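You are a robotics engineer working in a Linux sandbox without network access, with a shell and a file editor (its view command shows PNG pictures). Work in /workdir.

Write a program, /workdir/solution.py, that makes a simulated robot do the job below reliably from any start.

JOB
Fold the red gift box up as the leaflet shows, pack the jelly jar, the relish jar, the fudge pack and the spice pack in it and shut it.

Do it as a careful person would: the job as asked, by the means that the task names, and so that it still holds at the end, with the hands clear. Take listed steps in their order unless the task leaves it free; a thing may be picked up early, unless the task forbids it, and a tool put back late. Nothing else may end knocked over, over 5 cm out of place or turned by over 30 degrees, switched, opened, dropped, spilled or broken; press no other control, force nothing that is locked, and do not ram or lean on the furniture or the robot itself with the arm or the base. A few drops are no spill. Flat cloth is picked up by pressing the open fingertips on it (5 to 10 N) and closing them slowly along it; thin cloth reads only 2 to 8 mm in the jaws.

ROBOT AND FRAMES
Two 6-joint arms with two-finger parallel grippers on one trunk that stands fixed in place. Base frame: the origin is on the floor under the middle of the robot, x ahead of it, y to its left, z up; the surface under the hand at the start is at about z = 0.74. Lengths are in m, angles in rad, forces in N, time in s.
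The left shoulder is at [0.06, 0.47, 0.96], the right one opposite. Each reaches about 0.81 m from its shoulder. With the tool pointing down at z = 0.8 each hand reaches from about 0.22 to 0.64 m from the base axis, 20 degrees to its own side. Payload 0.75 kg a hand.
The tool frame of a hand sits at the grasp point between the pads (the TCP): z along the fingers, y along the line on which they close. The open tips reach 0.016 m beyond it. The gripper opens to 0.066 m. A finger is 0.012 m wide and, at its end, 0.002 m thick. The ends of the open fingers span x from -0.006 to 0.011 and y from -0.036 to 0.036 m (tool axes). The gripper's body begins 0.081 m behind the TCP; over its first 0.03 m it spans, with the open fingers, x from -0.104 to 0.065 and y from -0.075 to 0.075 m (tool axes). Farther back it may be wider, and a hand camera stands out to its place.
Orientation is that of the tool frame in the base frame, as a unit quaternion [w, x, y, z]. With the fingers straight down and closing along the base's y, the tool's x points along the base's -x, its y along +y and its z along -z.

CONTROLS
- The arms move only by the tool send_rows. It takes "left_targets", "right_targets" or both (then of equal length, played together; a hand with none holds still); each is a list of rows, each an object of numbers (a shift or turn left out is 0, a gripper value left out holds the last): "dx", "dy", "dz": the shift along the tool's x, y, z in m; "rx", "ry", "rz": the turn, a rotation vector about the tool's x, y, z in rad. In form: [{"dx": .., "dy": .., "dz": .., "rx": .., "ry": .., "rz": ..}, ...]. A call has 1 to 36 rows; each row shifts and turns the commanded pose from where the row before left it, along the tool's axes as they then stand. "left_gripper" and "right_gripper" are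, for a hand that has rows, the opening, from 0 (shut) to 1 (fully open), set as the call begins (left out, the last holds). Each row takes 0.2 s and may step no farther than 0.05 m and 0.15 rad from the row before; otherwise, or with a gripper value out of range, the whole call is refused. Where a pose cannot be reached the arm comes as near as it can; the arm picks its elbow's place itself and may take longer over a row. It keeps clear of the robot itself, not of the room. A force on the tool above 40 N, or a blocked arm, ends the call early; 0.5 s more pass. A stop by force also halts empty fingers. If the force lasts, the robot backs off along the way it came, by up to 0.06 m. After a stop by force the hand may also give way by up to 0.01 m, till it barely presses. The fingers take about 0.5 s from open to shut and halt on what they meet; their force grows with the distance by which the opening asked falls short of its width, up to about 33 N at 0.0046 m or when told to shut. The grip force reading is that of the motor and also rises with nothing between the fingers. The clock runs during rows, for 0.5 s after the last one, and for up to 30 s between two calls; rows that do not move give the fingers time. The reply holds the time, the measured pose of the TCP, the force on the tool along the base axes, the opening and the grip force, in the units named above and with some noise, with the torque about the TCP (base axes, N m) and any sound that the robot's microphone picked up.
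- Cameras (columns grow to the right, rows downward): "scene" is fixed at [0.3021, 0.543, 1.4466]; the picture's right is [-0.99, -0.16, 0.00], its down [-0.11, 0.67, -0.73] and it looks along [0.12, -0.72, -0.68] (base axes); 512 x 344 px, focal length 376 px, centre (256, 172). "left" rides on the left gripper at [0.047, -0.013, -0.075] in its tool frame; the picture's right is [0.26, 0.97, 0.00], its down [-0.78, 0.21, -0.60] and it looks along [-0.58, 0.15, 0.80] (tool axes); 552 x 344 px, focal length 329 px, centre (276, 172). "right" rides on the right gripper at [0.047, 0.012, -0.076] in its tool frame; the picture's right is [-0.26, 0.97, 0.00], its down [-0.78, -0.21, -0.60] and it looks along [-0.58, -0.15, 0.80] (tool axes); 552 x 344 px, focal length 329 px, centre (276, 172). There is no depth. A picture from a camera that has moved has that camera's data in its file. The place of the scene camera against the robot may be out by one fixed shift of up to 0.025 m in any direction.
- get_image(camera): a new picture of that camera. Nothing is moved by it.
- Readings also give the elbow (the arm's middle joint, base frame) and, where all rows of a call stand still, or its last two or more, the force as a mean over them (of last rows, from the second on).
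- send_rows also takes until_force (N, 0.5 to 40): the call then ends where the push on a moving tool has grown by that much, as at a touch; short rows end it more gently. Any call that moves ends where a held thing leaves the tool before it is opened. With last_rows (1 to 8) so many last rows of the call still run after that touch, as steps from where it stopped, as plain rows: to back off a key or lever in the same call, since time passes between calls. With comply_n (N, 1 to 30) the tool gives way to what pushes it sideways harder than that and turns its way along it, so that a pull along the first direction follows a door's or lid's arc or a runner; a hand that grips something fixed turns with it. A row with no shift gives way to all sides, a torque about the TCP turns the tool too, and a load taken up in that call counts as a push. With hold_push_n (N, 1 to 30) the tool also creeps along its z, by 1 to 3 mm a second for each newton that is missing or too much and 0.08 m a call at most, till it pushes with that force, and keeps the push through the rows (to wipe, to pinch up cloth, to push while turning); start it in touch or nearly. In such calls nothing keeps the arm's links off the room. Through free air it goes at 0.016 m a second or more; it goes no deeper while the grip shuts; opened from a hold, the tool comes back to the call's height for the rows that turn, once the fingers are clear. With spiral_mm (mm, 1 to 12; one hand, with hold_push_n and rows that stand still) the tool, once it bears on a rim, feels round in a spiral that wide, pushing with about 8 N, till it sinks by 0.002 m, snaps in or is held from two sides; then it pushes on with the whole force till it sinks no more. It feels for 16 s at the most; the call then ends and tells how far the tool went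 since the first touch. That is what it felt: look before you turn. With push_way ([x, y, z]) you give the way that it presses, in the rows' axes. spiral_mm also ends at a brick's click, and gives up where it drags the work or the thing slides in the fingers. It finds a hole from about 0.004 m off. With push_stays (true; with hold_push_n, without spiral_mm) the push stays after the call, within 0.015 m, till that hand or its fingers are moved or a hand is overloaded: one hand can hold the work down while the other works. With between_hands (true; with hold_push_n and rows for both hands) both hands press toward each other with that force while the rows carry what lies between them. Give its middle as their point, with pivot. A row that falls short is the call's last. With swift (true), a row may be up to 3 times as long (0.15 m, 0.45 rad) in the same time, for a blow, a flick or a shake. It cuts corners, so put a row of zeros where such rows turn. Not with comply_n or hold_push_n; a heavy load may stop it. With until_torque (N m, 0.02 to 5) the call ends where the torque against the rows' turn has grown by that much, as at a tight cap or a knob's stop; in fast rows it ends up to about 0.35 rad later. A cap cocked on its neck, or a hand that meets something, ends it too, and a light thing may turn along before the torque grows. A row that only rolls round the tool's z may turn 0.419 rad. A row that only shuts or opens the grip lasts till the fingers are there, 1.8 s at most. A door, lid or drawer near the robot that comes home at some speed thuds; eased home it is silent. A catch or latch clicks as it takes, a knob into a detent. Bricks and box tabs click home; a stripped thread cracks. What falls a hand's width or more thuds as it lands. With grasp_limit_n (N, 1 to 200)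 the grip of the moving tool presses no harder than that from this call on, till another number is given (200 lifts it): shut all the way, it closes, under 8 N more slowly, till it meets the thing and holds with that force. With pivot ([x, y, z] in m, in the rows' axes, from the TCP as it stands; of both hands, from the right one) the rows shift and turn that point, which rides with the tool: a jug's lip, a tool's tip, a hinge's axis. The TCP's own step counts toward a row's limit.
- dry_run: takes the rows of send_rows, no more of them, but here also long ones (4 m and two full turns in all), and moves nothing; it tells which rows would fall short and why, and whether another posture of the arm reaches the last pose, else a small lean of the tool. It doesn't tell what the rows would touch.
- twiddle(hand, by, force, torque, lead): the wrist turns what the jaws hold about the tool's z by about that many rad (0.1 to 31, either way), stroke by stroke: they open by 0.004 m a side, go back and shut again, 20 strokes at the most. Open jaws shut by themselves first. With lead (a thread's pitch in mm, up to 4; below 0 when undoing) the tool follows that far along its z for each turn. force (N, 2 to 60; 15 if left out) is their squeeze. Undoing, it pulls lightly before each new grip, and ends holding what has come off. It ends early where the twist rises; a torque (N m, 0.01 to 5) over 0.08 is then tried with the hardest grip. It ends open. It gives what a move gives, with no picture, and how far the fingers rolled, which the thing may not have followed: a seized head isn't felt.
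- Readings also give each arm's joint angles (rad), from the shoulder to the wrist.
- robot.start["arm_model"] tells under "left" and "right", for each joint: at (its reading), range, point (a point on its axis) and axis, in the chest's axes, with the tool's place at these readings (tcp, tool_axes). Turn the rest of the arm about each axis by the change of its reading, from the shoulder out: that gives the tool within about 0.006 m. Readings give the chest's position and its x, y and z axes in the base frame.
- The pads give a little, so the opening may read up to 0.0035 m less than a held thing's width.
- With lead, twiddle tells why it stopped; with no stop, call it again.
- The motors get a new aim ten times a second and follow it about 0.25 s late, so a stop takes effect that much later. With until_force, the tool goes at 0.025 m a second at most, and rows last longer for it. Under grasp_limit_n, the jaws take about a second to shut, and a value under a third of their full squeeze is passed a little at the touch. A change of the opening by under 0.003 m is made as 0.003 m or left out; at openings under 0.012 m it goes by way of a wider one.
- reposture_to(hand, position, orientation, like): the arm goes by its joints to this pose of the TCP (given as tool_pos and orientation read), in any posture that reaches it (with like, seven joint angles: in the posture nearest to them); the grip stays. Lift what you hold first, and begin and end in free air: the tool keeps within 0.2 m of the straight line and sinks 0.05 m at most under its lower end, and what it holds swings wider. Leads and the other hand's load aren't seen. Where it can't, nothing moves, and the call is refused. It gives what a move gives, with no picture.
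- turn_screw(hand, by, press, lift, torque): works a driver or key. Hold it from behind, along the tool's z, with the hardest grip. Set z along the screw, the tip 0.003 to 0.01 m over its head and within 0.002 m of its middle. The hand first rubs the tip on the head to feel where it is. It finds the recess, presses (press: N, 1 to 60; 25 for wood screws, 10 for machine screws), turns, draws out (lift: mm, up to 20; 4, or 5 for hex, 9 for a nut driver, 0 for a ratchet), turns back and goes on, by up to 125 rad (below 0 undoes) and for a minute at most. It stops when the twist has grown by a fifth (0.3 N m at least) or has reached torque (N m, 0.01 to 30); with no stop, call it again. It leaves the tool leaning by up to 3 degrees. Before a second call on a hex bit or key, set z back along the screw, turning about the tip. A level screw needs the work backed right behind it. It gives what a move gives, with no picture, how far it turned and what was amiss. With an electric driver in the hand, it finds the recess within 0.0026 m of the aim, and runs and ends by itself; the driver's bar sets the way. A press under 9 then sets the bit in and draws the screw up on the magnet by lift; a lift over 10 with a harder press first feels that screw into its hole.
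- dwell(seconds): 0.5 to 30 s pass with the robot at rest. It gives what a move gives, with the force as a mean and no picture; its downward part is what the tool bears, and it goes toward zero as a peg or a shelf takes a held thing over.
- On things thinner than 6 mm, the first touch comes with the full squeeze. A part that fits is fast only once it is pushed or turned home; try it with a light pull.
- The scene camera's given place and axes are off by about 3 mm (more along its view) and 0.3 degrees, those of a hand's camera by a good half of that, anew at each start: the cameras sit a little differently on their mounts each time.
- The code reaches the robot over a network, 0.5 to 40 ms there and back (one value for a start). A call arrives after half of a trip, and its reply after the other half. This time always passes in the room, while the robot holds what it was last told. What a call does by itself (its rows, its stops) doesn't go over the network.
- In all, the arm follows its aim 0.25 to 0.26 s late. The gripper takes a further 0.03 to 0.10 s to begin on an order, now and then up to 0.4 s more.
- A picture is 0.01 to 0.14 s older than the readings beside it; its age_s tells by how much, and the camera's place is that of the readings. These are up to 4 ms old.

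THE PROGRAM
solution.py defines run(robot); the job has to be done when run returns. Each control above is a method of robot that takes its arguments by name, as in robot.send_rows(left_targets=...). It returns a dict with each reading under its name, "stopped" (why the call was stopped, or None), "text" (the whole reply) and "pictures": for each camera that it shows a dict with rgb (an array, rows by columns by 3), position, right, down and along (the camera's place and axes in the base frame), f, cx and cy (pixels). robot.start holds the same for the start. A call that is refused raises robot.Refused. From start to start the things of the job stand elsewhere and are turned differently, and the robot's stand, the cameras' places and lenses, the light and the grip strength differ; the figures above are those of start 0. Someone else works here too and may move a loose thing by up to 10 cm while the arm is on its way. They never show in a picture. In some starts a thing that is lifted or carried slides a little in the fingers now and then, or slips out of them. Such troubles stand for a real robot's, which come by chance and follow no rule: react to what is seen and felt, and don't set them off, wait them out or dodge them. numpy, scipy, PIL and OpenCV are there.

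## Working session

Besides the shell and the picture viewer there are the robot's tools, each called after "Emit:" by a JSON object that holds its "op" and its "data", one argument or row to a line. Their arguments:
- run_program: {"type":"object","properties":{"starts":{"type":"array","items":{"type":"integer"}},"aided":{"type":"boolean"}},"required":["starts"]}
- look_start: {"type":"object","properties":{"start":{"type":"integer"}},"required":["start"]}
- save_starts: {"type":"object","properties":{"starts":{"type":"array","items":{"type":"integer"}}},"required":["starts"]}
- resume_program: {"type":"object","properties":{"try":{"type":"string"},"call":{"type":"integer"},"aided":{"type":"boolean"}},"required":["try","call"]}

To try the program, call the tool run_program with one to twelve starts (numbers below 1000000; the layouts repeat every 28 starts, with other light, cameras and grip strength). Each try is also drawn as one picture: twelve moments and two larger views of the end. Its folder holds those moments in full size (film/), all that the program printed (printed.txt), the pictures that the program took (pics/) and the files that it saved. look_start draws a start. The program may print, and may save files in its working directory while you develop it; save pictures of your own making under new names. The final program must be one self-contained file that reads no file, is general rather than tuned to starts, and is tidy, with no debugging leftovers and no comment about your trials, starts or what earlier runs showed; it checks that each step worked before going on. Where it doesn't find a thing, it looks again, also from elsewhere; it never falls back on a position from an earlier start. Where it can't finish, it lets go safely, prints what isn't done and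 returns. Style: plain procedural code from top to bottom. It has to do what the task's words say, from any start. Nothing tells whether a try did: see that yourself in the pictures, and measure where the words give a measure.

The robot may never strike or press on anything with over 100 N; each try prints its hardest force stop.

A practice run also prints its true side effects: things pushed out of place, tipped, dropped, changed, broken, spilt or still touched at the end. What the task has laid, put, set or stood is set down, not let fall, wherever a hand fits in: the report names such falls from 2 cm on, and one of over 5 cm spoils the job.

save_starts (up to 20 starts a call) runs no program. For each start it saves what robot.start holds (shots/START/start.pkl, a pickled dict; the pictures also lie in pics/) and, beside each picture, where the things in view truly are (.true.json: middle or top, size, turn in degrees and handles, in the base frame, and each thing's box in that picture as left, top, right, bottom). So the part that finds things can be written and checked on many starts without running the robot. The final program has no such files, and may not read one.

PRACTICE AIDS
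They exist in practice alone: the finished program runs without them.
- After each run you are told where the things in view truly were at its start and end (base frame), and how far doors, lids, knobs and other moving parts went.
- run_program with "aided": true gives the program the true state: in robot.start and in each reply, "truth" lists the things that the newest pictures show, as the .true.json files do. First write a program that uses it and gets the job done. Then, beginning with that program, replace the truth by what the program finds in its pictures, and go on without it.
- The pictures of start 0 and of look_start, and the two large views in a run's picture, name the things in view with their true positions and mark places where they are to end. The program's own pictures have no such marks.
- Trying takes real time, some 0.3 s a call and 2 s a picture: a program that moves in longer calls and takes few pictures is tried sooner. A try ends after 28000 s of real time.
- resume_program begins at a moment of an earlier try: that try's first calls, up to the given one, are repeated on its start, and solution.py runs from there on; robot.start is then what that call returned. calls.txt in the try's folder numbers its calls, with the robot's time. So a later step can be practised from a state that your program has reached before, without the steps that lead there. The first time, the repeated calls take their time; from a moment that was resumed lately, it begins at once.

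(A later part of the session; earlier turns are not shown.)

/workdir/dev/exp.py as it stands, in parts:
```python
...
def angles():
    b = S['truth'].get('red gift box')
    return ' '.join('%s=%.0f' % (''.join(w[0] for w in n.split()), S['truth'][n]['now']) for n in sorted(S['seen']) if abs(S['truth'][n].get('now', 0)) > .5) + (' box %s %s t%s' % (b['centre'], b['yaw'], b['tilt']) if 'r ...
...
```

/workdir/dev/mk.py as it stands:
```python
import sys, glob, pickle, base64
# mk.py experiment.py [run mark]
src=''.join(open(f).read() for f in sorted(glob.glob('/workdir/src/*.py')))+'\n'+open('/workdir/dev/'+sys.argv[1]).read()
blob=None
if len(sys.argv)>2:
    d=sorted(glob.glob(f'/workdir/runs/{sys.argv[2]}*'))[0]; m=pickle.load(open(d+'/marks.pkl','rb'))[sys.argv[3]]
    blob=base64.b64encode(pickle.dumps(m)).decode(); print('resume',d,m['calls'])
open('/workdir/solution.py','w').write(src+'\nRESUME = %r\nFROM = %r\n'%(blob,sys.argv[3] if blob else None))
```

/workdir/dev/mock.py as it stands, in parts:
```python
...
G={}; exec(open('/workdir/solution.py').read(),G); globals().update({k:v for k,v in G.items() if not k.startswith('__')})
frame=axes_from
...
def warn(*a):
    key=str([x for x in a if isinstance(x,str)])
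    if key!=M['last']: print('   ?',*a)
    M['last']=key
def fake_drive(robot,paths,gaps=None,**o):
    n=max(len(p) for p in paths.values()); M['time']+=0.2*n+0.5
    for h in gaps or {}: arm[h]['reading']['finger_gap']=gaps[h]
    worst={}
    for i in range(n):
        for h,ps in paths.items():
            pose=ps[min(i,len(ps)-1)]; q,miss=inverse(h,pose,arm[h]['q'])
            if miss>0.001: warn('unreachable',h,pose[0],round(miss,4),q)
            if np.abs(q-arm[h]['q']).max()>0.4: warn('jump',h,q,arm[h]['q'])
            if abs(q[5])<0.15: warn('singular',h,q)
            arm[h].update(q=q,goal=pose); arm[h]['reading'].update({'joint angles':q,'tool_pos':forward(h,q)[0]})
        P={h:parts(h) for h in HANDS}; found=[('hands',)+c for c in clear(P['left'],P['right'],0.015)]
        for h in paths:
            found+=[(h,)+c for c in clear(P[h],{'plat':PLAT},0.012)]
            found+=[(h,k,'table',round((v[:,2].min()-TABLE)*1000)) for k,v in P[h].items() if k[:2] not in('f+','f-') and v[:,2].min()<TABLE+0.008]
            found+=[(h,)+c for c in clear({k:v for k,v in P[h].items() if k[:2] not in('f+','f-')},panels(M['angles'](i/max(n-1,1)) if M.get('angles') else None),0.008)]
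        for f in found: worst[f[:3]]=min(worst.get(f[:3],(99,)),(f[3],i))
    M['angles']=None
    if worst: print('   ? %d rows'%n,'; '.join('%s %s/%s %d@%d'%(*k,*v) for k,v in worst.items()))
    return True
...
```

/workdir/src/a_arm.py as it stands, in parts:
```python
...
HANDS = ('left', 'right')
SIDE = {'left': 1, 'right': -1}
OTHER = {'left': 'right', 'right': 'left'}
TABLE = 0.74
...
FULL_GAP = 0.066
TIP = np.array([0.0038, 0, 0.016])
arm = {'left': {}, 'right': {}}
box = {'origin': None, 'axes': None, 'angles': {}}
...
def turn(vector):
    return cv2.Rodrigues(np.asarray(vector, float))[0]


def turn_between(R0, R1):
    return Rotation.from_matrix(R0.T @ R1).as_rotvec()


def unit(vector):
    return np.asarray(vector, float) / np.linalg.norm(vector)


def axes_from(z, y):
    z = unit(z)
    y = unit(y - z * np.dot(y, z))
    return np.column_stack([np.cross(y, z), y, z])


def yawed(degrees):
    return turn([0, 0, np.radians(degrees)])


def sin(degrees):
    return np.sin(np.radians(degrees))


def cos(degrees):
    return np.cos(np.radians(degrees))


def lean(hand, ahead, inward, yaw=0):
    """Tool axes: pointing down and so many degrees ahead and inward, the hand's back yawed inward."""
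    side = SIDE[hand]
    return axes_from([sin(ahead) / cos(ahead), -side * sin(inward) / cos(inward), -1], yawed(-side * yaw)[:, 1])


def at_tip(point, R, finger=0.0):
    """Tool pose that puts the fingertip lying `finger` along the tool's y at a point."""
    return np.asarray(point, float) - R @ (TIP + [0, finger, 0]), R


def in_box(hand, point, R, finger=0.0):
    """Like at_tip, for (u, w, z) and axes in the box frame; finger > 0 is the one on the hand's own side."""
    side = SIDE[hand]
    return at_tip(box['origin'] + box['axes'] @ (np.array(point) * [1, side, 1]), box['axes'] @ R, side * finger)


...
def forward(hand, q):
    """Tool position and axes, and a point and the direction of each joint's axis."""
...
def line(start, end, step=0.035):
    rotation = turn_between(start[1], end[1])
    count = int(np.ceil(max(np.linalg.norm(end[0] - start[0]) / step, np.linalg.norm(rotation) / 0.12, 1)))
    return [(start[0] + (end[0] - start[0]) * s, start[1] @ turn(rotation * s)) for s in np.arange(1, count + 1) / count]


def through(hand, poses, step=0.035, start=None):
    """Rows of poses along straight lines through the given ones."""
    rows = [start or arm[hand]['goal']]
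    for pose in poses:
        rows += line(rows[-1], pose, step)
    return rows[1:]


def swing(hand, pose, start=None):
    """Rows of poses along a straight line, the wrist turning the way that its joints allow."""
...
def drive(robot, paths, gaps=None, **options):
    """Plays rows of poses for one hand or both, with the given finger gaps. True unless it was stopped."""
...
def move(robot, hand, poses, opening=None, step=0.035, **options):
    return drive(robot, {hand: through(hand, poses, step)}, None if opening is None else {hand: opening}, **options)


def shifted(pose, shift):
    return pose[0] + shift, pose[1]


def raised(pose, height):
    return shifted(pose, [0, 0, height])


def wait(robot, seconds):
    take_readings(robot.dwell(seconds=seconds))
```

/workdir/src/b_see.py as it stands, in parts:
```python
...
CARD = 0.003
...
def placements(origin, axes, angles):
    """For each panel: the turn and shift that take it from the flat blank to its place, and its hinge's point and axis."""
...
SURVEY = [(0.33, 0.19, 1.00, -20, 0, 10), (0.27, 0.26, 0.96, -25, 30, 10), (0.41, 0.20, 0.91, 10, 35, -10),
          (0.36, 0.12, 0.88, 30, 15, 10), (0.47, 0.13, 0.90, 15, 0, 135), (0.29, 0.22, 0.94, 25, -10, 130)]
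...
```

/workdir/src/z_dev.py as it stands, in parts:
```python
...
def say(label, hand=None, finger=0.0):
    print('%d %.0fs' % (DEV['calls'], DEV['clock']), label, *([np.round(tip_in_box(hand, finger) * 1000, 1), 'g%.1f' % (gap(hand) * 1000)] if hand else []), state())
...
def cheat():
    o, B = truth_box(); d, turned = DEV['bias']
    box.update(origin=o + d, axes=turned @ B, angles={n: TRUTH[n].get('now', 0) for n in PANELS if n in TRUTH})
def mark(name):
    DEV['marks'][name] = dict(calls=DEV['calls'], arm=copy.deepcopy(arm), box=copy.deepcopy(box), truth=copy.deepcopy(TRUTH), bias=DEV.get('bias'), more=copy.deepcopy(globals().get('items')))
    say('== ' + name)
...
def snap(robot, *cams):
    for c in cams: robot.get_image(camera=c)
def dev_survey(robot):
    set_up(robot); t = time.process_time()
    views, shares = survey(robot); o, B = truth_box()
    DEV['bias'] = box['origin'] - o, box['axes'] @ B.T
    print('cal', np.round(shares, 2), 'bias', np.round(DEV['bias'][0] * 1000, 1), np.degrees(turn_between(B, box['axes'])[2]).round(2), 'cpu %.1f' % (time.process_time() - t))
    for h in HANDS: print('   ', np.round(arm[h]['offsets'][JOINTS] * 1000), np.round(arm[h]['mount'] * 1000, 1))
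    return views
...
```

```bash
cd /workdir; cat > src/d_fold.py <<'EOF'

# ---------------------------------------------------------------- basic moves

FLAT_PLACE, WORK_PLACE = np.array([0.28, 0.0, TABLE]), np.array([0.39, 0.0, TABLE])


def way_to(hand, poses, height=0.10):
    """Rows that rise, cross to above the first pose and then go through all of them."""
    goal = arm[hand]['goal']
    up = raised(goal, max(0, TABLE + height - goal[0][2]))
    above = raised(poses[0], max(0, TABLE + height - poses[0][0][2]))
    return line(goal, up) + swing(hand, above, up) + through(hand, poses, start=above)


def pressing(hand, pose, depth=0.007, height=0.10):
    """Rows that set the fingertips on the card at a pose and press."""
    return way_to(hand, [raised(pose, 0.012)], height) + line(raised(pose, 0.012), raised(pose, -depth), 0.005)


def from_shoulder(hand, point, tilt):
    """Tool axes that lean away from the hand's shoulder, the line of the fingers level."""
    away = unit((point - forward(hand, arm[hand]['q'])[2][1]) * [1, 1, 0])
    return axes_from(away * sin(tilt) + [0, 0, -cos(tilt)], np.cross([0, 0, 1], away))


def rest_pose(hand):
    return np.array([0.30, SIDE[hand] * 0.27, 0.92]), lean(hand, 10, 10, 45)


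def drag(robot, place, u, w):
    """Slides the box square to a place, a fingertip of each hand pressed on it."""
    spots = {hand: np.array([u, SIDE[hand] * w, CARD]) for hand in HANDS}
    points = {hand: box['origin'] + box['axes'] @ spots[hand] for hand in HANDS}
    axes = {hand: from_shoulder(hand, points[hand], 30) for hand in HANDS}
    drive(robot, {hand: pressing(hand, at_tip(points[hand], axes[hand])) for hand in HANDS}, dict.fromkeys(HANDS, 0))
    steps = line((box['origin'], box['axes']), (place, np.eye(3)), 0.012)
    steps = [step for a, b in zip([(box['origin'], box['axes'])] + steps, steps) for step in line(a, b, 1)]
    paths = {hand: [raised(at_tip(o + B @ spots[hand], axes[hand]), -0.007) for o, B in steps] for hand in HANDS}
    drive(robot, {hand: rows + rows[-1:] + line(rows[-1], raised(rows[-1], 0.02), 0.008) for hand, rows in paths.items()})
    box.update(origin=place, axes=np.eye(3))


def hold_side(hand, w=0.185):
    """Rows that press both open fingertips on the hand's flat side flap."""
    return pressing(hand, in_box(hand, (0.0, w, CARD), lean(hand, 0, 35, 90)), 0.009)


def arc(hinge, way, radius, angle):
    """A point of a flap that lay flat from its hinge in a direction (u, w), now folded up by an angle."""
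    return np.array([*(np.array(hinge) + np.array(way) * radius * cos(angle)), CARD / 2 + radius * sin(angle)])


def prise(robot, hand, hinge, way, length, R, finger, angle):
    """Lifts a flat flap by pressing a fingertip against its edge, and lets it spring back."""
    def tip(radius, a, z=None):
        point = arc(hinge, way, radius, a)
        return in_box(hand, point if z is None else [*point[:2], z], R, finger)
    down = way_to(hand, [tip(length + 0.008, 0, 0.012)], 0.07) + line(tip(length + 0.008, 0, 0.012), tip(length + 0.008, 0, 0.0005), 0.004)
    drive(robot, {hand: down}, {hand: FULL_GAP})
    say('  down', hand, finger)
    move(robot, hand, [tip(length - 0.006, 0, 0.0005)], step=0.004)
    say('  butt', hand, finger)
    move(robot, hand, [tip(length - 0.005, a) for a in np.arange(4, angle + 1, 4)])
    say('  up', hand, finger)
    move(robot, hand, [tip(length + 0.012, angle)], step=0.008)
    say('  off', hand, finger)


# ---------------------------------------------------------------- folding

def wing_grip(hand, back, lid, wing, droop=0):
    """The pose that holds the hand's lid wing with the creases at these angles."""
    side = SIDE[hand]
    R, shift = placements(box['origin'], box['axes'], {'back': back, 'lid': lid, hand + ' wing': wing})[hand + ' wing'][:2]
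    return at_tip(R @ [0.2, side * 0.112, CARD / 2] + shift, R @ axes_from([-sin(droop), -side * cos(droop), 0], [0, 0, -side]))


def raise_back(robot, hand, over, lid, seconds):
    """Folds the back wall up, using a wing of the lid as a handle."""
    other = OTHER[hand]
    drive(robot, {other: pressing(other, in_box(other, (0.205, 0.07, CARD), lean(other, 25, 25, 45)))}, {other: 0})
    cheat()
    prise(robot, hand, (0.205, 0.087), (0, 1), 0.055, lean(hand, 10, 12), 0.033, 64)
    grip = wing_grip(hand, 0, 0, 38)
    before = shifted(grip, -0.045 * grip[1][:, 2])
    drive(robot, {other: hold_side(other), hand: through(hand, [raised(before, 0.02), before])}, {other: FULL_GAP, hand: 0.03})
    cheat()
    grip = wing_grip(hand, 0, 0, 38)
    move(robot, hand, [grip], step=0.012)
    say('  at wing', hand)
    move(robot, hand, [grip, grip], 0)
    say('  pinched', hand)
    stages = np.array([(0, 0, 38, 0), (25, -20, 36, 0), (50, -35, 28, 0), (90, -48, 12, 10), (130, lid + 5, 0, 25), (over, lid, -15, 25)])
    for a, b in zip(stages, stages[1:]):
        M['angles'] = (lambda s: dict(zip(('back', 'lid', hand + ' wing'), a + (b - a) * s))) if 'M' in globals() else None
        move(robot, hand, [wing_grip(hand, *(a + (b - a) * s)) for s in np.linspace(0, 1, 8)[1:]])
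        say('  fold %s' % b, hand)
    snap(robot, 'scene', other)
    wait(robot, seconds)
    a, b = stages[-1], np.array([88, -25, 0, 15])
    M['angles'] = (lambda s: dict(zip(('back', 'lid', hand + ' wing'), a + (b - a) * s))) if 'M' in globals() else None
    move(robot, hand, [wing_grip(hand, *(a + (b - a) * s)) for s in np.linspace(0, 1, 12)[1:]])
    say('  return', hand)
    box['angles'] = {'back': 88, 'lid': -25}
    grip = arm[hand]['goal']
    move(robot, hand, [grip, grip, shifted(grip, -0.06 * grip[1][:, 2])], FULL_GAP)
    say('  let go', hand)


def raise_front(robot, hand, over, seconds):
    other = OTHER[hand]
    drive(robot, {other: pressing(other, in_box(other, (0.0, 0.03, CARD), lean(other, 20, 40, 90))), hand: way_to(hand, [rest_pose(hand)])}, {other: 0})
    cheat()
    hinge, way = (-0.064, 0.04), (-1, 0)
    prise(robot, hand, hinge, way, 0.065, lean(hand, 8, 15, 270 - 360), 0.033, 64)
    box['angles']['front'] = 28
    drive(robot, {other: hold_side(other)}, {other: FULL_GAP})
    cheat()
    R = lean(hand, 8, 15, -90)
    poses = [in_box(hand, arc(hinge, way, r, a), R, 0.033) for r, a in ((0.077, 40), (0.074, 12), (0.053, 12))]
    for a in np.arange(20, over + 1, 7):
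        s = np.clip((a - 50) / 90, 0, 1)
        poses.append(in_box(hand, arc((-0.064, 0.04 - 0.06 * s), way, 0.053, a), lean(hand, 8 + 24 * s, 15, -90), 0.033))
    M['angles'] = (lambda s: dict(box['angles'], front=28 + 130 * max(0, s * 1.2 - .2))) if 'M' in globals() else None
    move(robot, hand, poses)
    say('  over', hand, 0.033)
    snap(robot, 'scene', other)
    wait(robot, seconds)
    box['angles']['front'] = 88
    move(robot, hand, [in_box(hand, arc((-0.064, -0.02), way, 0.053, a), lean(hand, 25, 15, -90), 0.033) for a in np.arange(over, 60, -12)])
    move(robot, hand, [raised(arm[hand]['goal'], 0.05)])
    say('  let go', hand)

EOF
cat > dev/e9.py <<'EOF'
M = globals().get('M', {})
def experiment(robot):
    dev_survey(robot); snap(robot, 'scene'); mark('survey')
    fold(robot)
def fold(robot):
    over, secs = {0: (155, 15), 1: (165, 15)}[int(arm['left']['offsets'][4] > 0.02)]
    drag(robot, FLAT_PLACE, 0.11, 0.085); cheat(); mark('dragged')
    raise_back(robot, 'left', over, -60, secs); snap(robot, 'scene'); mark('back')
    cheat(); drag(robot, WORK_PLACE, 0.0, 0.15); cheat(); mark('work')
    raise_front(robot, 'right', over, secs); snap(robot, 'scene'); mark('front')
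EOF
python3 dev/mk.py e9.py; cat > /tmp/t.py <<'EOF'
exec(open('/workdir/dev/mock.py').read()); G['M']=M
x,w,z,*a=SURVEY[-1]
drive(robot,{h:swing(h,(np.array([x, SIDE[h] * w, z]), lean(h, *a))) for h in HANDS})
box.update(origin=np.array([.337,-.051,.74]),axes=yawed(-15))
fold(robot)
EOF
python3 /tmp/t.py
```

```text
   ? singular right [ 0.7067  0.5193  0.      2.0201 -0.001   0.0793  0.0001]
   ? singular left [ 0.8608  0.6644  0.      1.8053 -0.0151  0.1491  0.0181]
   ? singular right [ 0.8749  0.6246  0.      1.8953 -0.6758  0.1341  0.8166]
   ? singular left [ 0.8634  0.6326  0.      1.8771 -0.0325  0.1091  0.0377]
12s dragged
18s   down
20s   butt
23s   up
24s   off
30s   at wing
31s   pinched
32s   fold [ 25 -20  36   0]
34s   fold [ 50 -35  28   0]
36s   fold [ 90 -48  12  10]
38s   fold [130 -55   0  25]
40s   fold [155 -60 -15  25]
58s   return
59s   let go
59s back
   ? singular right [ 0.9684  0.1342  0.      2.3443 -0.0004  0.1403 -0.0005]
   ? singular left [ 0.9682  0.1342  0.      2.3442  0.      0.1404 -0.0007]
   ? 21 rows right rail/plat 0@10; left rail/plat 0@16
   ? singular right [ 0.9073  0.4554  0.      2.3057 -0.2119 -0.1448  0.156 ]
   ? singular left [ 0.8787  0.4654  0.      2.2796 -0.3452 -0.1322  0.264 ]
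   ? singular right [ 0.8788  0.4653  0.      2.2796 -0.3448 -0.1322  0.2634]
   ? singular left [ 0.8514  0.4758  0.      2.2523 -0.5018 -0.1213  0.3966]
   ? singular right [ 0.8515  0.4758  0.      2.2524 -0.5015 -0.1213  0.3961]
   ? singular left [ 0.8254  0.4869  0.      2.2241 -0.6824 -0.113   0.5546]
   ? singular right [ 0.8255  0.4868  0.      2.224  -0.6824 -0.1129  0.5543]
   ? singular left [ 0.8006  0.4985  0.      2.1948 -0.8852 -0.1079  0.736 ]
   ? singular right [ 0.8007  0.4985  0.      2.1947 -0.8855 -0.1078  0.7361]
   ? singular left [ 0.7769  0.5108  0.      2.1644 -1.1009 -0.1067  0.9316]
   ? singular right [ 0.777   0.5107  0.      2.1642 -1.1018 -0.1067  0.9322]
   ? singular left [ 0.7542  0.5236  0.      2.133  -1.3153 -0.1098  1.127 ]
   ? singular right [ 0.7544  0.5235  0.      2.1328 -1.3165 -0.1098  1.128 ]
   ? singular left [ 0.7327  0.537   0.      2.1006 -1.5127 -0.117   1.3065]
   ? singular right [ 0.7328  0.5369  0.      2.1004 -1.5142 -0.117   1.3079]
   ? singular left [ 0.7121  0.5509  0.      2.0671 -1.6876 -0.1277  1.4647]
   ? singular right [ 0.7123  0.5508  0.      2.0668 -1.6892 -0.1278  1.4662]
   ? singular left [ 0.7121  0.5509  0.      2.0671 -1.6876 -0.1277  1.4647]
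   ? singular right [ 0.7123  0.5508  0.      2.0668 -1.6892 -0.1278  1.4662]
   ? singular left [ 0.712   0.5312  0.      2.0696 -1.8177 -0.1309  1.5959]
   ? singular right [ 0.7123  0.5312  0.      2.0693 -1.8194 -0.1309  1.5974]
   ? singular left [ 0.712   0.5118  0.      2.0715 -1.9425 -0.1362  1.7217]
   ? singular right [ 0.7123  0.5117  0.      2.0712 -1.9441 -0.1363  1.7233]
   ? singular left [ 0.712   0.4925  0.      2.0729 -2.058  -0.1437  1.8384]
   ? singular right [ 0.7123  0.4924  0.      2.0726 -2.0595 -0.1438  1.8398]
   ? 14 rows left rail/plat 0@0; right rail/plat 0@0; left block/left wing 0@5; right block/right wing 0@5
67s work
   ? jump left [ 0.712   0.3975  0.      2.0722 -2.4766 -0.2065  2.2631] [ 0.712   0.4925  0.      2.0729 -2.058  -0.1437  1.8384]
   ? jump right [ 0.7124  0.3975  0.      2.0718 -2.4775 -0.2067  2.264 ] [ 0.7123  0.4924  0.      2.0726 -2.0595 -0.1438  1.8398]
   ? jump left [ 0.7033  0.3187  0.      2.0935 -2.1967 -0.2293  1.9421] [ 0.7119  0.31    0.      2.0582 -2.6881 -0.2931  2.481 ]
   ? jump right [ 0.7052  0.2543  0.      2.1853 -2.0815 -0.1501  1.8737] [ 0.7124  0.3099  0.      2.0579 -2.6885 -0.2933  2.4815]
   ? jump left [ 0.719   0.3334  0.      2.1302 -1.4835 -0.1936  1.194 ] [ 0.7033  0.3187  0.      2.0935 -2.1967 -0.2293  1.9421]
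   ? jump right [ 0.7216  0.2067  0.      2.3029 -0.6376 -0.1377  0.4516] [ 0.7052  0.2543  0.      2.1853 -2.0815 -0.1501  1.8737]
   ? singular right [ 0.7216  0.2067  0.      2.3029 -0.6376 -0.1377  0.4516]
   ? jump left [ 0.7694  0.355   0.      2.1507 -0.6827 -0.1986  0.379 ] [ 0.719   0.3334  0.      2.1302 -1.4835 -0.1936  1.194 ]
   ? jump right [ 0.7687  0.1656  0.      2.4008  0.1198 -0.2586 -0.2508] [ 0.7216  0.2067  0.      2.3029 -0.6376 -0.1377  0.4516]
   ? jump left [ 0.8529  0.383   0.      2.1163  0.0794 -0.1802 -0.3821] [ 0.7694  0.355   0.      2.1507 -0.6827 -0.1986  0.379 ]
   ? jump right [ 0.8457  0.126   0.      2.4655  0.5726 -0.3728 -0.6147] [ 0.7687  0.1656  0.      2.4008  0.1198 -0.2586 -0.2508]
   ? jump left [ 0.907   0.4135  0.      2.0081  1.1995 -0.0883 -1.5365] [ 0.8529  0.383   0.      2.1163  0.0794 -0.1802 -0.3821]
   ? singular left [ 0.907   0.4135  0.      2.0081  1.1995 -0.0883 -1.5365]
   ? jump right [ 0.9309  0.081   0.      2.4858  1.0144 -0.448  -0.9584] [ 0.8457  0.126   0.      2.4655  0.5726 -0.3728 -0.6147]
   ? unreachable left [0.3861 0.0621 0.84  ] 0.0724 [ 0.9019  0.4429  0.      1.912   2.9821 -0.0966 -3.0243]
   ? jump left [ 0.9019  0.4429  0.      1.912   2.9821 -0.0966 -3.0243] [ 0.907   0.4135  0.      2.0081  1.1995 -0.0883 -1.5365]
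   ? singular left [ 0.9019  0.4429  0.      1.912   2.9821 -0.0966 -3.0243]
   ? jump right [ 0.9881  0.0292  0.      2.4659  1.4628 -0.4947 -1.3403] [ 0.9309  0.081   0.      2.4858  1.0144 -0.448  -0.9584]
   ? unreachable left [0.3859 0.0485 0.84  ] 0.0993 [ 0.88    0.4653  0.      1.8813  3.0243 -0.0745 -3.0243]
   ? singular left [ 0.88    0.4653  0.      1.8813  3.0243 -0.0745 -3.0243]
   ? jump right [ 0.9989 -0.0234  0.      2.4259  1.872  -0.5345 -1.7309] [ 0.9881  0.0292  0.      2.4659  1.4628 -0.4947 -1.3403]
   ? jump left [ 0.8491  0.498   0.      1.8378  1.1681  0.227  -1.7033] [ 0.88    0.4653  0.      1.8813  3.0243 -0.0745 -3.0243]
   ? unreachable right [ 0.3  -0.27  0.92] 0.0419 [ 0.678  -0.1842  0.      2.2834  3.0243 -0.7868 -3.0243]
   ? jump right [ 0.926   0.2554  0.      2.3149 -0.837  -0.2524  2.7564] [ 0.9287  0.2343  0.      2.376  -0.5151 -0.3122  2.3461]
   ? unreachable right [ 0.2871 -0.0971  0.834 ] 0.0544 [ 0.9318  0.2792  0.      2.2486 -1.2802 -0.2111  3.0243]
   ? jump right [ 0.9318  0.2792  0.      2.2486 -1.2802 -0.2111  3.0243] [ 0.926   0.2554  0.      2.3149 -0.837  -0.2524  2.7564]
   ? unreachable right [ 0.2865 -0.0887  0.8298] 0.1814 [ 0.9453  0.3059  0.      2.179  -1.8118 -0.2062  3.0243]
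   ? jump right [ 0.9453  0.3059  0.      2.179  -1.8118 -0.2062  3.0243] [ 0.9318  0.2792  0.      2.2486 -1.2802 -0.2111  3.0243]
   ? unreachable right [ 0.2859 -0.0804  0.8257] 0.298 [ 0.9648  0.3355  0.      2.1059 -2.2867 -0.2436  3.0243]
   ? jump right [ 0.9648  0.3355  0.      2.1059 -2.2867 -0.2436  3.0243] [ 0.9453  0.3059  0.      2.179  -1.8118 -0.2062  3.0243]
   ? unreachable right [ 0.2853 -0.0723  0.8216] 0.387 [ 0.9894  0.3683  0.      2.0304 -2.621  -0.3101  3.0243]
   ? singular right [ 1.2209  0.415   0.      2.0252 -3.0243 -0.1137  3.0243]
   ? jump right [1.0817 0.5279 0.     1.8077 0.0041 0.5114 2.6661] [ 1.2209  0.415   0.      2.0252 -3.0243 -0.1137  3.0243]
78s   down
79s   butt
83s   up
84s   off
   ? 14 rows hands block/cam 14@0
   ? unreachable right [ 0.3739 -0.0057  0.8149] 0.0092 [ 1.0701  0.6564  0.      1.5252 -0.5024  0.578   3.0243]
93s   over
111s   let go
111s front
```

```bash
cd /workdir; python3 - <<'EOF'
s=open('src/d_fold.py').read()
a=s.index('def from_shoulder'); b=s.index('def hold_side')
s=s[:a]+'''def from_shoulder(hand, point, yaw=None):
    """Tool axes that lean away from the hand's shoulder, the more the farther off the point is."""
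    away = (point - forward(hand, arm[hand]['q'])[2][1]) * [1, 1, 0]
    tilt = np.interp(np.linalg.norm(away), [0.42, 0.7], [5, 33])
    return turn(np.cross(unit(away), [0, 0, np.radians(tilt)])) @ axes_from([0, 0, -1], np.cross([0, 0, 1], away) if yaw is None else yawed(yaw)[:, 1])


def rest_pose(hand):
    return np.array([0.30, SIDE[hand] * 0.27, 0.92]), lean(hand, 5, 5, 45)


def hold_at(hand, u, w):
    """Rows that press the shut fingertips on the card at a point of the box frame."""
    point = box['origin'] + box['axes'] @ [u, SIDE[hand] * w, CARD]
    return pressing(hand, at_tip(point, from_shoulder(hand, point)))


def drag(robot, place, rigid):
    """Slides the box square to a place under the pressed fingertips of both hands."""
    start = box['origin'], box['axes']
    count = int(np.ceil(max(np.linalg.norm(place - start[0]) / 0.012, np.linalg.norm(turn_between(start[1], np.eye(3))) / 0.05)))
    paths = {}
    for hand in HANDS:
        p, R = arm[hand]['goal']
        tip, paths[hand] = p + R @ TIP, []
        for share in np.arange(1, count + 1) / count:
            spin = turn(share * turn_between(start[1], np.eye(3)))
            point = start[0] + (place - start[0]) * share + spin @ (tip - start[0])
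            paths[hand].append(at_tip(point, spin @ R if rigid else from_shoulder(hand, point)))
    drive(robot, {hand: rows + rows[-1:] + line(rows[-1], raised(rows[-1], 0.02), 0.008) for hand, rows in paths.items()})
    box.update(origin=place, axes=np.eye(3))


'''+s[b:]
s=s.replace("drive(robot, {other: pressing(other, in_box(other, (0.205, 0.07, CARD), lean(other, 25, 25, 45)))}, {other: 0})","drive(robot, {other: hold_at(other, 0.205, 0.075), hand: way_to(hand, [rest_pose(hand)])}, {other: 0})")
a=s.index('def raise_front')
s=s[:a]+'''def raise_front(robot, hand, over, seconds):
    other = OTHER[hand]
    drive(robot, {other: pressing(other, in_box(other, (-0.015, 0.015, CARD), lean(other, 5, 30, 90)), height=0.13)}, {other: 0})
    cheat()
    hinge, way = (-0.064, 0.045), (-1, 0)
    prise(robot, hand, hinge, way, 0.065, lean(hand, 8, 15, 90), -0.033, 56)
    box['angles']['front'] = 24
    drive(robot, {other: hold_side(other, height=0.13)}, {other: FULL_GAP})
    cheat()
    R = lean(hand, 8, 15, 90)
    poses = [in_box(hand, arc(hinge, way, r, a), R, -0.033) for r, a in ((0.077, 40), (0.074, 10), (0.053, 10))]
    for a in np.arange(over, 14, -7)[::-1]:
        s = np.clip((a - 50) / 90, 0, 1)
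        poses.append(in_box(hand, arc((-0.064, 0.045 - 0.045 * s), way, 0.053, a), lean(hand, 8 + 22 * s, 15 - 12 * s, 90), -0.033))
    M['angles'] = (lambda s: dict(box['angles'], front=28 + 130 * max(0, s * 1.2 - .2))) if 'M' in globals() else None
    move(robot, hand, poses)
    say('  over', hand, -0.033)
    snap(robot, 'scene', other)
    wait(robot, seconds)
    box['angles']['front'] = 88
    move(robot, hand, poses[:-15:-2] + [raised(poses[-13], 0.05)])
    say('  let go', hand)

'''
s=s.replace("def hold_side(hand, w=0.185):","def hold_side(hand, w=0.185, height=0.08):").replace("lean(hand, 0, 35, 90)), 0.009)","lean(hand, 0, 33, 90)), 0.009, height)")
open('src/d_fold.py','w').write(s)
s=open('dev/e9.py').read()
s=s.replace("drag(robot, FLAT_PLACE, 0.11, 0.085)","drive(robot, {h: hold_at(h, 0.11, 0.095) for h in HANDS}, dict.fromkeys(HANDS, 0)); drag(robot, FLAT_PLACE, False)")
s=s.replace("cheat(); drag(robot, WORK_PLACE, 0.0, 0.15)","cheat(); drive(robot, {'left': hold_side('left')}); drag(robot, WORK_PLACE, True)")
open('dev/e9.py','w').write(s)
s=open('dev/mock.py').read()
s=s.replace("    M['last']=key","    M['last']=key; M['n']=M.get('n',0)+1\n    if M['n']>60: sys.exit()").replace("            if abs(q[5])<0.15: warn('singular',h,q)\n","            if abs(q[5])<0.25: worst[(h,'q5','')]=min(worst.get((h,'q5',''),(99,)),(round(abs(q[5])*100),i))\n")
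open('dev/mock.py','w').write(s)
EOF
python3 dev/mk.py e9.py;python3 /tmp/t.py
```

```text
12s dragged
18s   down
19s   butt
23s   up
24s   off
29s   at wing
30s   pinched
32s   fold [ 25 -20  36   0]
34s   fold [ 50 -35  28   0]
36s   fold [ 90 -48  12  10]
38s   fold [130 -55   0  25]
40s   fold [155 -60 -15  25]
57s   return
59s   let go
59s back
66s work
   ? 12 rows hands block/block 13@5; hands block/f- 11@6; hands block/rail 14@6
72s   down
73s   butt
   ? 14 rows hands block/rail 10@11; hands block/f- 9@13; hands block/block 3@13
77s   up
   ? 3 rows hands block/f- 7@1; hands block/rail 14@0; hands block/block 6@0
78s   off
   ? 17 rows hands block/f- 14@0; hands block/rail 12@0; hands block/block 12@0; hands rail/block 0@3; hands wrist/block 13@2; hands f-/block 2@3
87s   over
104s   let go
104s front
```

```bash
cd /workdir; sed -i 's/(-0.015, 0.015, CARD), lean(other, 5, 30, 90))/(-0.01, 0.015, CARD), lean(other, 3, 30, 175))/' src/d_fold.py; python3 dev/mk.py e9.py;python3 /tmp/t.py | tail -12
```

```text
57s   return
59s   let go
59s back
66s work
74s   down
75s   butt
78s   up
79s   off
   ? 25 rows hands block/block 9@2
90s   over
108s   let go
108s front
```

```bash
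cd /workdir; sed -i "s/\[int(arm\['left'\]\['offsets'\]\[4\] > 0.02)\]/[int(box['origin'][0] < 0.298)]/" dev/e9.py; python3 dev/mk.py e9.py
```

```text
(no output)
```

Emit:
{"op": "run_program", "data": {
  "starts": [3,26],
  "aided": true
}}

```text
start 3: the program ran to its end; ended at 115 s after 54 calls; force stops 1, the hardest at 41 N; side effects: gift box left inner is still touched; picture: runs/015_start3/film.png
truly, at the start (base frame, m): red gift box middle [0.305, -0.045, 0.741], turned -96.0 degrees; jelly jar middle [0.422, 0.243, 0.76], turned 3.0 degrees; red gift box inside top [0.309, -0.046, 0.743], turned -96.0 degrees; relish jar middle [0.455, -0.271, 0.76], turned 12.0 degrees; fudge pack middle [0.574, 0.194, 0.75], turned 5.0 degrees; spice pack middle [0.546, -0.253, 0.75], turned -39.0 degrees; red gift box right outer wall middle [0.291, -0.176, 0.741], turned to 0.0 degrees (shut 90.0, open 0.0); red gift box right back ear middle [0.386, -0.179, 0.741], turned to 0.0 degrees (shut 90.0, open 0.0); red gift box right wall top middle [0.287, -0.211, 0.741], turned to 0.0 degrees (shut 90.0, open 0.0); red gift box back wall middle [0.401, -0.056, 0.741], turned to -0.0 degrees (shut 90.0, open 0.0); red gift box right inner wall middle [0.283, -0.246, 0.741], turned to 0.0 degrees (shut 90.0, open 0.0); red gift box left wall top middle [0.323, 0.121, 0.741], turned to 0.0 degrees (shut 90.0, open 0.0); red gift box left inner wall middle [0.327, 0.156, 0.741], turned to 0.0 degrees (shut 90.0, open 0.0); red gift box left outer wall middle [0.319, 0.085, 0.741], turned to 0.0 degrees (shut 90.0, open 0.0); red gift box right front ear middle [0.197, -0.158, 0.741], turned to -0.0 degrees (shut 90.0, open 0.0); red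 gift box front wall middle [0.209, -0.035, 0.741], turned to 0.0 degrees (shut 90.0, open 0.0)
truly, at the end (base frame, m): red gift box middle [0.353, 0.004, 0.742], turned -95.0 degrees; jelly jar middle [0.431, 0.256, 0.76], turned 18.0 degrees; red gift box inside top [0.357, 0.004, 0.743], turned -95.0 degrees; relish jar middle [0.455, -0.271, 0.76], turned 12.0 degrees; fudge pack middle [0.574, 0.194, 0.75], turned 5.0 degrees; spice pack middle [0.546, -0.253, 0.75], turned -39.0 degrees; red gift box left wall top middle [0.367, 0.17, 0.741], turned to -0.8 degrees (shut 90.0, open 0.0); red gift box left inner wall middle [0.37, 0.205, 0.741], turned to 1.0 degrees (shut 90.0, open 0.0); red gift box left outer wall middle [0.364, 0.134, 0.742], turned to -0.0 degrees (shut 90.0, open 0.0); red gift box left front ear middle [0.269, 0.135, 0.742], turned to 0.2 degrees (shut 90.0, open 0.0); red gift box left back ear middle [0.458, 0.119, 0.742], turned to 0.2 degrees (shut 90.0, open 0.0); red gift box front wall middle [0.257, 0.012, 0.742], turned to 0.2 degrees (shut 90.0, open 0.0); red gift box right front ear middle [0.247, -0.111, 0.742], turned to 0.4 degrees (shut 90.0, open 0.0); red gift box right outer wall middle [0.342, -0.127, 0.742], turned to 0.0 degrees (shut 90.0, open 0.0); red gift box right wall top middle [0.339, -0.162, 0.742], turned to -0.1 degrees (shut 90.0, open 0.0); red gift box back wall middle [0.449, -0.004, 0.742], turned to -0.1 degrees (shut 90.0, open 0.0)
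truly, parts that move: red gift box right outer wall turns from 90 (shut) to 0 (open) degrees: 0 at the start, 0 to 0 on the way, 0 at the end; red gift box right back ear turns from 90 (shut) to 0 (open) degrees: 0 at the start, 0 to 0.1 on the way, 0.1 at the end; red gift box right wall top turns from 90 (shut) to 0 (open) degrees: 0 at the start, -0.8 to 0 on the way, -0.1 at the end; red gift box back wall turns from 90 (shut) to 0 (open) degrees: -0 at the start, -0.1 to -0 on the way, -0.1 at the end; red gift box right inner wall turns from 90 (shut) to 0 (open) degrees: 0 at the start, 0 to 0.9 on the way, -0 at the end; red gift box left wall top turns from 90 (shut) to 0 (open) degrees: 0 at the start, -0.8 to 0 on the way, -0.8 at the end; red gift box left inner wall turns from 90 (shut) to 0 (open) degrees: 0 at the start, 0 to 1 on the way, 1 at the end; red gift box left outer wall turns from 90 (shut) to 0 (open) degrees: 0 at the start, -0.1 to 0 on the way, -0 at the end
.  -1.  -0.7]
    [-2. -2.  1.  9.  7. 13.] [ 1.   0.7  0.  -0.9  0.2 -0.1]
19 14s == survey  | 305 -45 741 y-6 t0
21 22s == dragged  | 290 -9 742 y2 t0
23 28s   down [201.9 154.6   0.4] g66.1  | 294 -6 742 y3 t0
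24 30s   butt [209.1 144.4   0.3] g66.1  | 295 -6 742 y3 t0
25 33s   up [203.7 109.6  44.7] g65.5  | 295 -7 742 y3 t0
26 34s   off [202.5 117.5  52.7] g65.5  | 295 -7 742 y3 t0
28 40s   at wing [198.4 105.3  15.6] g29.5  | 304 -6 742 y2 t0
29 41s   pinched [198.8 104.8  15.2] g0.0  | 304 -6 742 y2 t0
30 43s   fold [ 25 -20  36   0] [189.9 106.3  42.8] g0.0  | 304 -6 742 y2 t0
31 45s   fold [ 50 -35  28   0] [170.3 107.5  75.9] g0.0  | 304 -6 742 y2 t0
32 47s   fold [ 90 -48  12  10] [112.2 111.4 114.8] g0.0  | 304 -6 742 y2 t0
33 49s   fold [130 -55   0  25] [ 39.9 111.4 118.9] g0.0  | 304 -6 742 y2 t0
34 51s   fold [155 -60 -15  25] [  5.7 110.4 100.4] g0.0  | 304 -6 742 y2 t0
38 69s   return [ 96.5 110.7 128.7] g0.0  | 305 -5 742 y2 t0
39 71s   let go [105.8 168.9 140.1] g66.1  | 305 -5 742 y2 t0
40 71s == back  | 305 -5 742 y2 t0
   ! call 41 stopped in row 16 (left hand): the force on the tool passed its limit at 41 N (the readings are from after the stop); the commanded pose is now the measured one ['stopped in row 16 (left hand): the force on the tool passed its limit at 41 N (the readings are from after the stop); the commanded pose is now the measured one']
42 78s == work  | 349 0 742 y-5 t0
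   ! call 44 None ["right hand out of reach, approached as far as the arm can: row 10 (row 10: the arm would meet the robot's body; short by 0.018 m and 0.0 rad)"]
44 86s   down [-134.3   43.9   43. ] g65.9  | 351 -5 741 y-4 t0
   ! call 45 None ["right hand out of reach, approached as far as the arm can: row 1 (row 1: the arm would meet the robot's body; short by 0.009 m and 0.017 rad)"]
45 87s   butt [-134.2   44.    42.8] g65.9  | 351 -5 741 y-4 t0
   ! call 46 None ["right hand out of reach, approached as far as the arm can: row 2 (row 2: the arm would meet the robot's body; short by 0.015 m and 0.0 rad)"]
46 88s   up [-126.9   44.6   17.6] g65.9  | 351 -5 741 y-4 t0
47 90s   off [-107.7   46.5   57.9] g65.9  | 351 -5 741 y-4 t0
   ! call 49 None ["right hand out of reach, approached as far as the arm can: row 3 (row 3: the arm would meet the robot's body; short by 0.018 m and 0.0 rad)"]
49 96s   over [-130.1   45.5   30.2] g65.9  | 352 5 742 y-5 t0
53 115s   let go [-51.6  39.1  97.3] g65.9  | 353 4 742 y-5 t0
54 115s == front  | 353 4 742 y-5 t0

start 26: the program ran to its end; ended at 114 s after 54 calls; force stops 1, the hardest at 47 N; side effects: gift box left inner is still touched; picture: runs/015_start26/film.png
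truly, at the start (base frame, m): red gift box middle [0.29, 0.01, 0.741], turned -94.0 degrees; jelly jar middle [0.463, 0.303, 0.76], turned 85.0 degrees; red gift box inside top [0.294, 0.01, 0.743], turned -94.0 degrees; relish jar middle [0.591, -0.229, 0.76], turned 155.0 degrees; fudge pack middle [0.525, 0.207, 0.75], turned 11.0 degrees; spice pack middle [0.387, -0.268, 0.75], turned -146.0 degrees; red gift box right back ear middle [0.376, -0.12, 0.741], turned to 0.0 degrees (shut 90.0, open 0.0); red gift box right wall top middle [0.277, -0.156, 0.741], turned to 0.0 degrees (shut 90.0, open 0.0); red gift box right inner wall middle [0.275, -0.191, 0.741], turned to 0.0 degrees (shut 90.0, open 0.0); red gift box right outer wall middle [0.28, -0.12, 0.741], turned to 0.0 degrees (shut 90.0, open 0.0); red gift box right lid wing middle [0.474, -0.115, 0.741], turned to 0.0 degrees (shut 90.0, open 0.0); red gift box left outer wall middle [0.3, 0.141, 0.741], turned to 0.0 degrees (shut 90.0, open 0.0); red gift box left wall top middle [0.303, 0.177, 0.741], turned to 0.0 degrees (shut 90.0, open 0.0); red gift box left inner wall middle [0.305, 0.212, 0.741], turned to 0.0 degrees (shut 90.0, open 0.0); red gift box left back ear middle [0.394, 0.127, 0.741], turned to 0.0 degrees (shut 90.0, open 0.0); red gift box back wall middle [0.386, 0.003, 0.741], turned to -0.0 degrees (shut 90.0, open 0.0)
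truly, at the end (base frame, m): red gift box middle [0.36, 0.009, 0.742], turned -96.0 degrees; jelly jar middle [0.463, 0.303, 0.76], turned 85.0 degrees; red gift box inside top [0.364, 0.009, 0.743], turned -96.0 degrees; relish jar middle [0.591, -0.229, 0.76], turned 155.0 degrees; fudge pack middle [0.527, 0.196, 0.75], turned 5.0 degrees; spice pack middle [0.387, -0.268, 0.75], turned -147.0 degrees; red gift box left wall top middle [0.377, 0.175, 0.741], turned to -1.1 degrees (shut 90.0, open 0.0); red gift box left inner wall middle [0.381, 0.21, 0.741], turned to 1.3 degrees (shut 90.0, open 0.0); red gift box left outer wall middle [0.373, 0.139, 0.742], turned to -0.0 degrees (shut 90.0, open 0.0); red gift box front wall middle [0.264, 0.019, 0.742], turned to 0.3 degrees (shut 90.0, open 0.0); red gift box right front ear middle [0.252, -0.104, 0.742], turned to 0.8 degrees (shut 90.0, open 0.0); red gift box left front ear middle [0.278, 0.142, 0.742], turned to 0.3 degrees (shut 90.0, open 0.0); red gift box left back ear middle [0.467, 0.122, 0.742], turned to 0.3 degrees (shut 90.0, open 0.0); red gift box right outer wall middle [0.346, -0.121, 0.742], turned to 0.1 degrees (shut 90.0, open 0.0); red gift box right wall top middle [0.342, -0.157, 0.742], turned to -0.1 degrees (shut 90.0, open 0.0); red gift box right inner wall middle [0.339, -0.192, 0.742], turned to 0.0 degrees (shut 90.0, open 0.0)
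truly, parts that move: red gift box right back ear turns from 90 (shut) to 0 (open) degrees: 0 at the start, 0 to 1.4 on the way, 1.1 at the end; red gift box right wall top turns from 90 (shut) to 0 (open) degrees: 0 at the start, -0.7 to 0.1 on the way, -0.1 at the end; red gift box right inner wall turns from 90 (shut) to 0 (open) degrees: 0 at the start, 0 to 0.8 on the way, 0 at the end; red gift box right outer wall turns from 90 (shut) to 0 (open) degrees: 0 at the start, 0 to 0.4 on the way, 0.1 at the end; red gift box right lid wing turns from 90 (shut) to 0 (open) degrees: 0 at the start, 0 to 1.6 on the way, 1.6 at the end; red gift box left outer wall turns from 90 (shut) to 0 (open) degrees: 0 at the start, 0 to 0.1 on the way, -0 at the end; red gift box left wall top turns from 90 (shut) to 0 (open) degrees: 0 at the start, -1.1 to 0 on the way, -1.1 at the end; red gift box left inner wall turns from 90 (shut) to 0 (open) degrees: 0 at the start, -0.1 to 1.3 on the way, 1.3 at the end
=6 rw=2 | 293 12 742 y-3 t0
28 41s   at wing [200.  106.8  16.3] g29.9 rw=2? | 302 13 742 y-4 t0
29 42s   pinched [200.2 106.6  16.3] g0.0 lw=6 rw=2? | 302 14 742 y-4 t0
30 44s   fold [ 25 -20  36   0] [189.3 105.7  41.9] g0.0 lw=6 rw=2? | 303 14 742 y-4 t0
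31 46s   fold [ 50 -35  28   0] [169.6 107.3  75.3] g0.0 lw=6 rw=2? | 303 14 742 y-4 t0
32 48s   fold [ 90 -48  12  10] [111.9 109.7 114.4] g0.0 lw=6 rw=2? | 303 14 742 y-4 t0
33 50s   fold [130 -55   0  25] [ 39.3 110.7 118.1] g0.0 lw=6? rw=2? | 303 14 742 y-4 t0
34 52s   fold [165 -60 -15  25] [-12.  109.6  89.3] g0.0 lw=6? rw=2? | 303 14 742 y-4 t0
38 70s   return [ 97.7 110.3 128.7] g0.0 lw=6 rw=2? | 303 15 742 y-4 t0
39 72s   let go [104.7 170.  140.2] g65.9 lw=6 rw=2? | 303 15 742 y-4 t0
40 72s == back lw=6 rw=2? | 303 15 742 y-4 t0
   ! call 41 stopped in row 16 (left hand): the force on the tool passed its limit at 47 N (the readings are from after the stop); the commanded pose is now the measured one ['stopped in row 16 (left hand): the force on the tool passed its limit at 47 N (the readings are from after the stop); the commanded pose is now the measured one']
42 79s == work lw=6? rw=2? | 354 1 742 y-6 t0
   ! call 44 None ["right hand out of reach, approached as far as the arm can: row 12 (row 12: the arm would meet the robot's body; short by 0.004 m and 0.0 rad)"]
44 88s   down [-130.8   42.4   20.7] g65.9 lw=6? rw=2? | 357 -5 741 y-5 t0
   ! call 45 None ["right hand out of reach, approached as far as the arm can: row 1 (row 1: the arm would meet the robot's body; short by 0.007 m and 0.0 rad)"]
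45 88s   butt [-130.8   42.4   20.6] g65.9 lw=6? rw=2? | 357 -5 741 y-5 t0
   ! call 46 None ["right hand out of reach, approached as far as the arm can: row 1 (row 1: the arm would meet the robot's body; short by 0.02 m and 0.035 rad)"]
46 89s   up [-130.9   42.4   20.5] g65.9 lw=6? rw=2? | 357 -5 741 y-5 t0
47 91s   off [-107.9   47.6   57.9] g65.9 lw=6? rw=2? | 357 -5 741 y-5 t0
   ! call 49 None ["right hand out of reach, approached as far as the arm can: row 3 (row 3: the arm would meet the robot's body; short by 0.011 m and 0.0 rad)"]
49 98s   over [-132.8   47.4   20.4] g65.9 lw=6? rw=2? | 359 10 742 y-6 t0
   ! call 53 None ["right hand out of reach, approached as far as the arm can: row 1 (row 1: the arm would meet the robot's body; short by 0.032 m and 0.105 rad)"]
53 114s   let go [-101.5   50.3   21.7] g65.9 lw=6? rw=2? | 360 9 742 y-6 t0
54 114s == front lw=6? rw=2? | 360 9 742 y-6 t0
```

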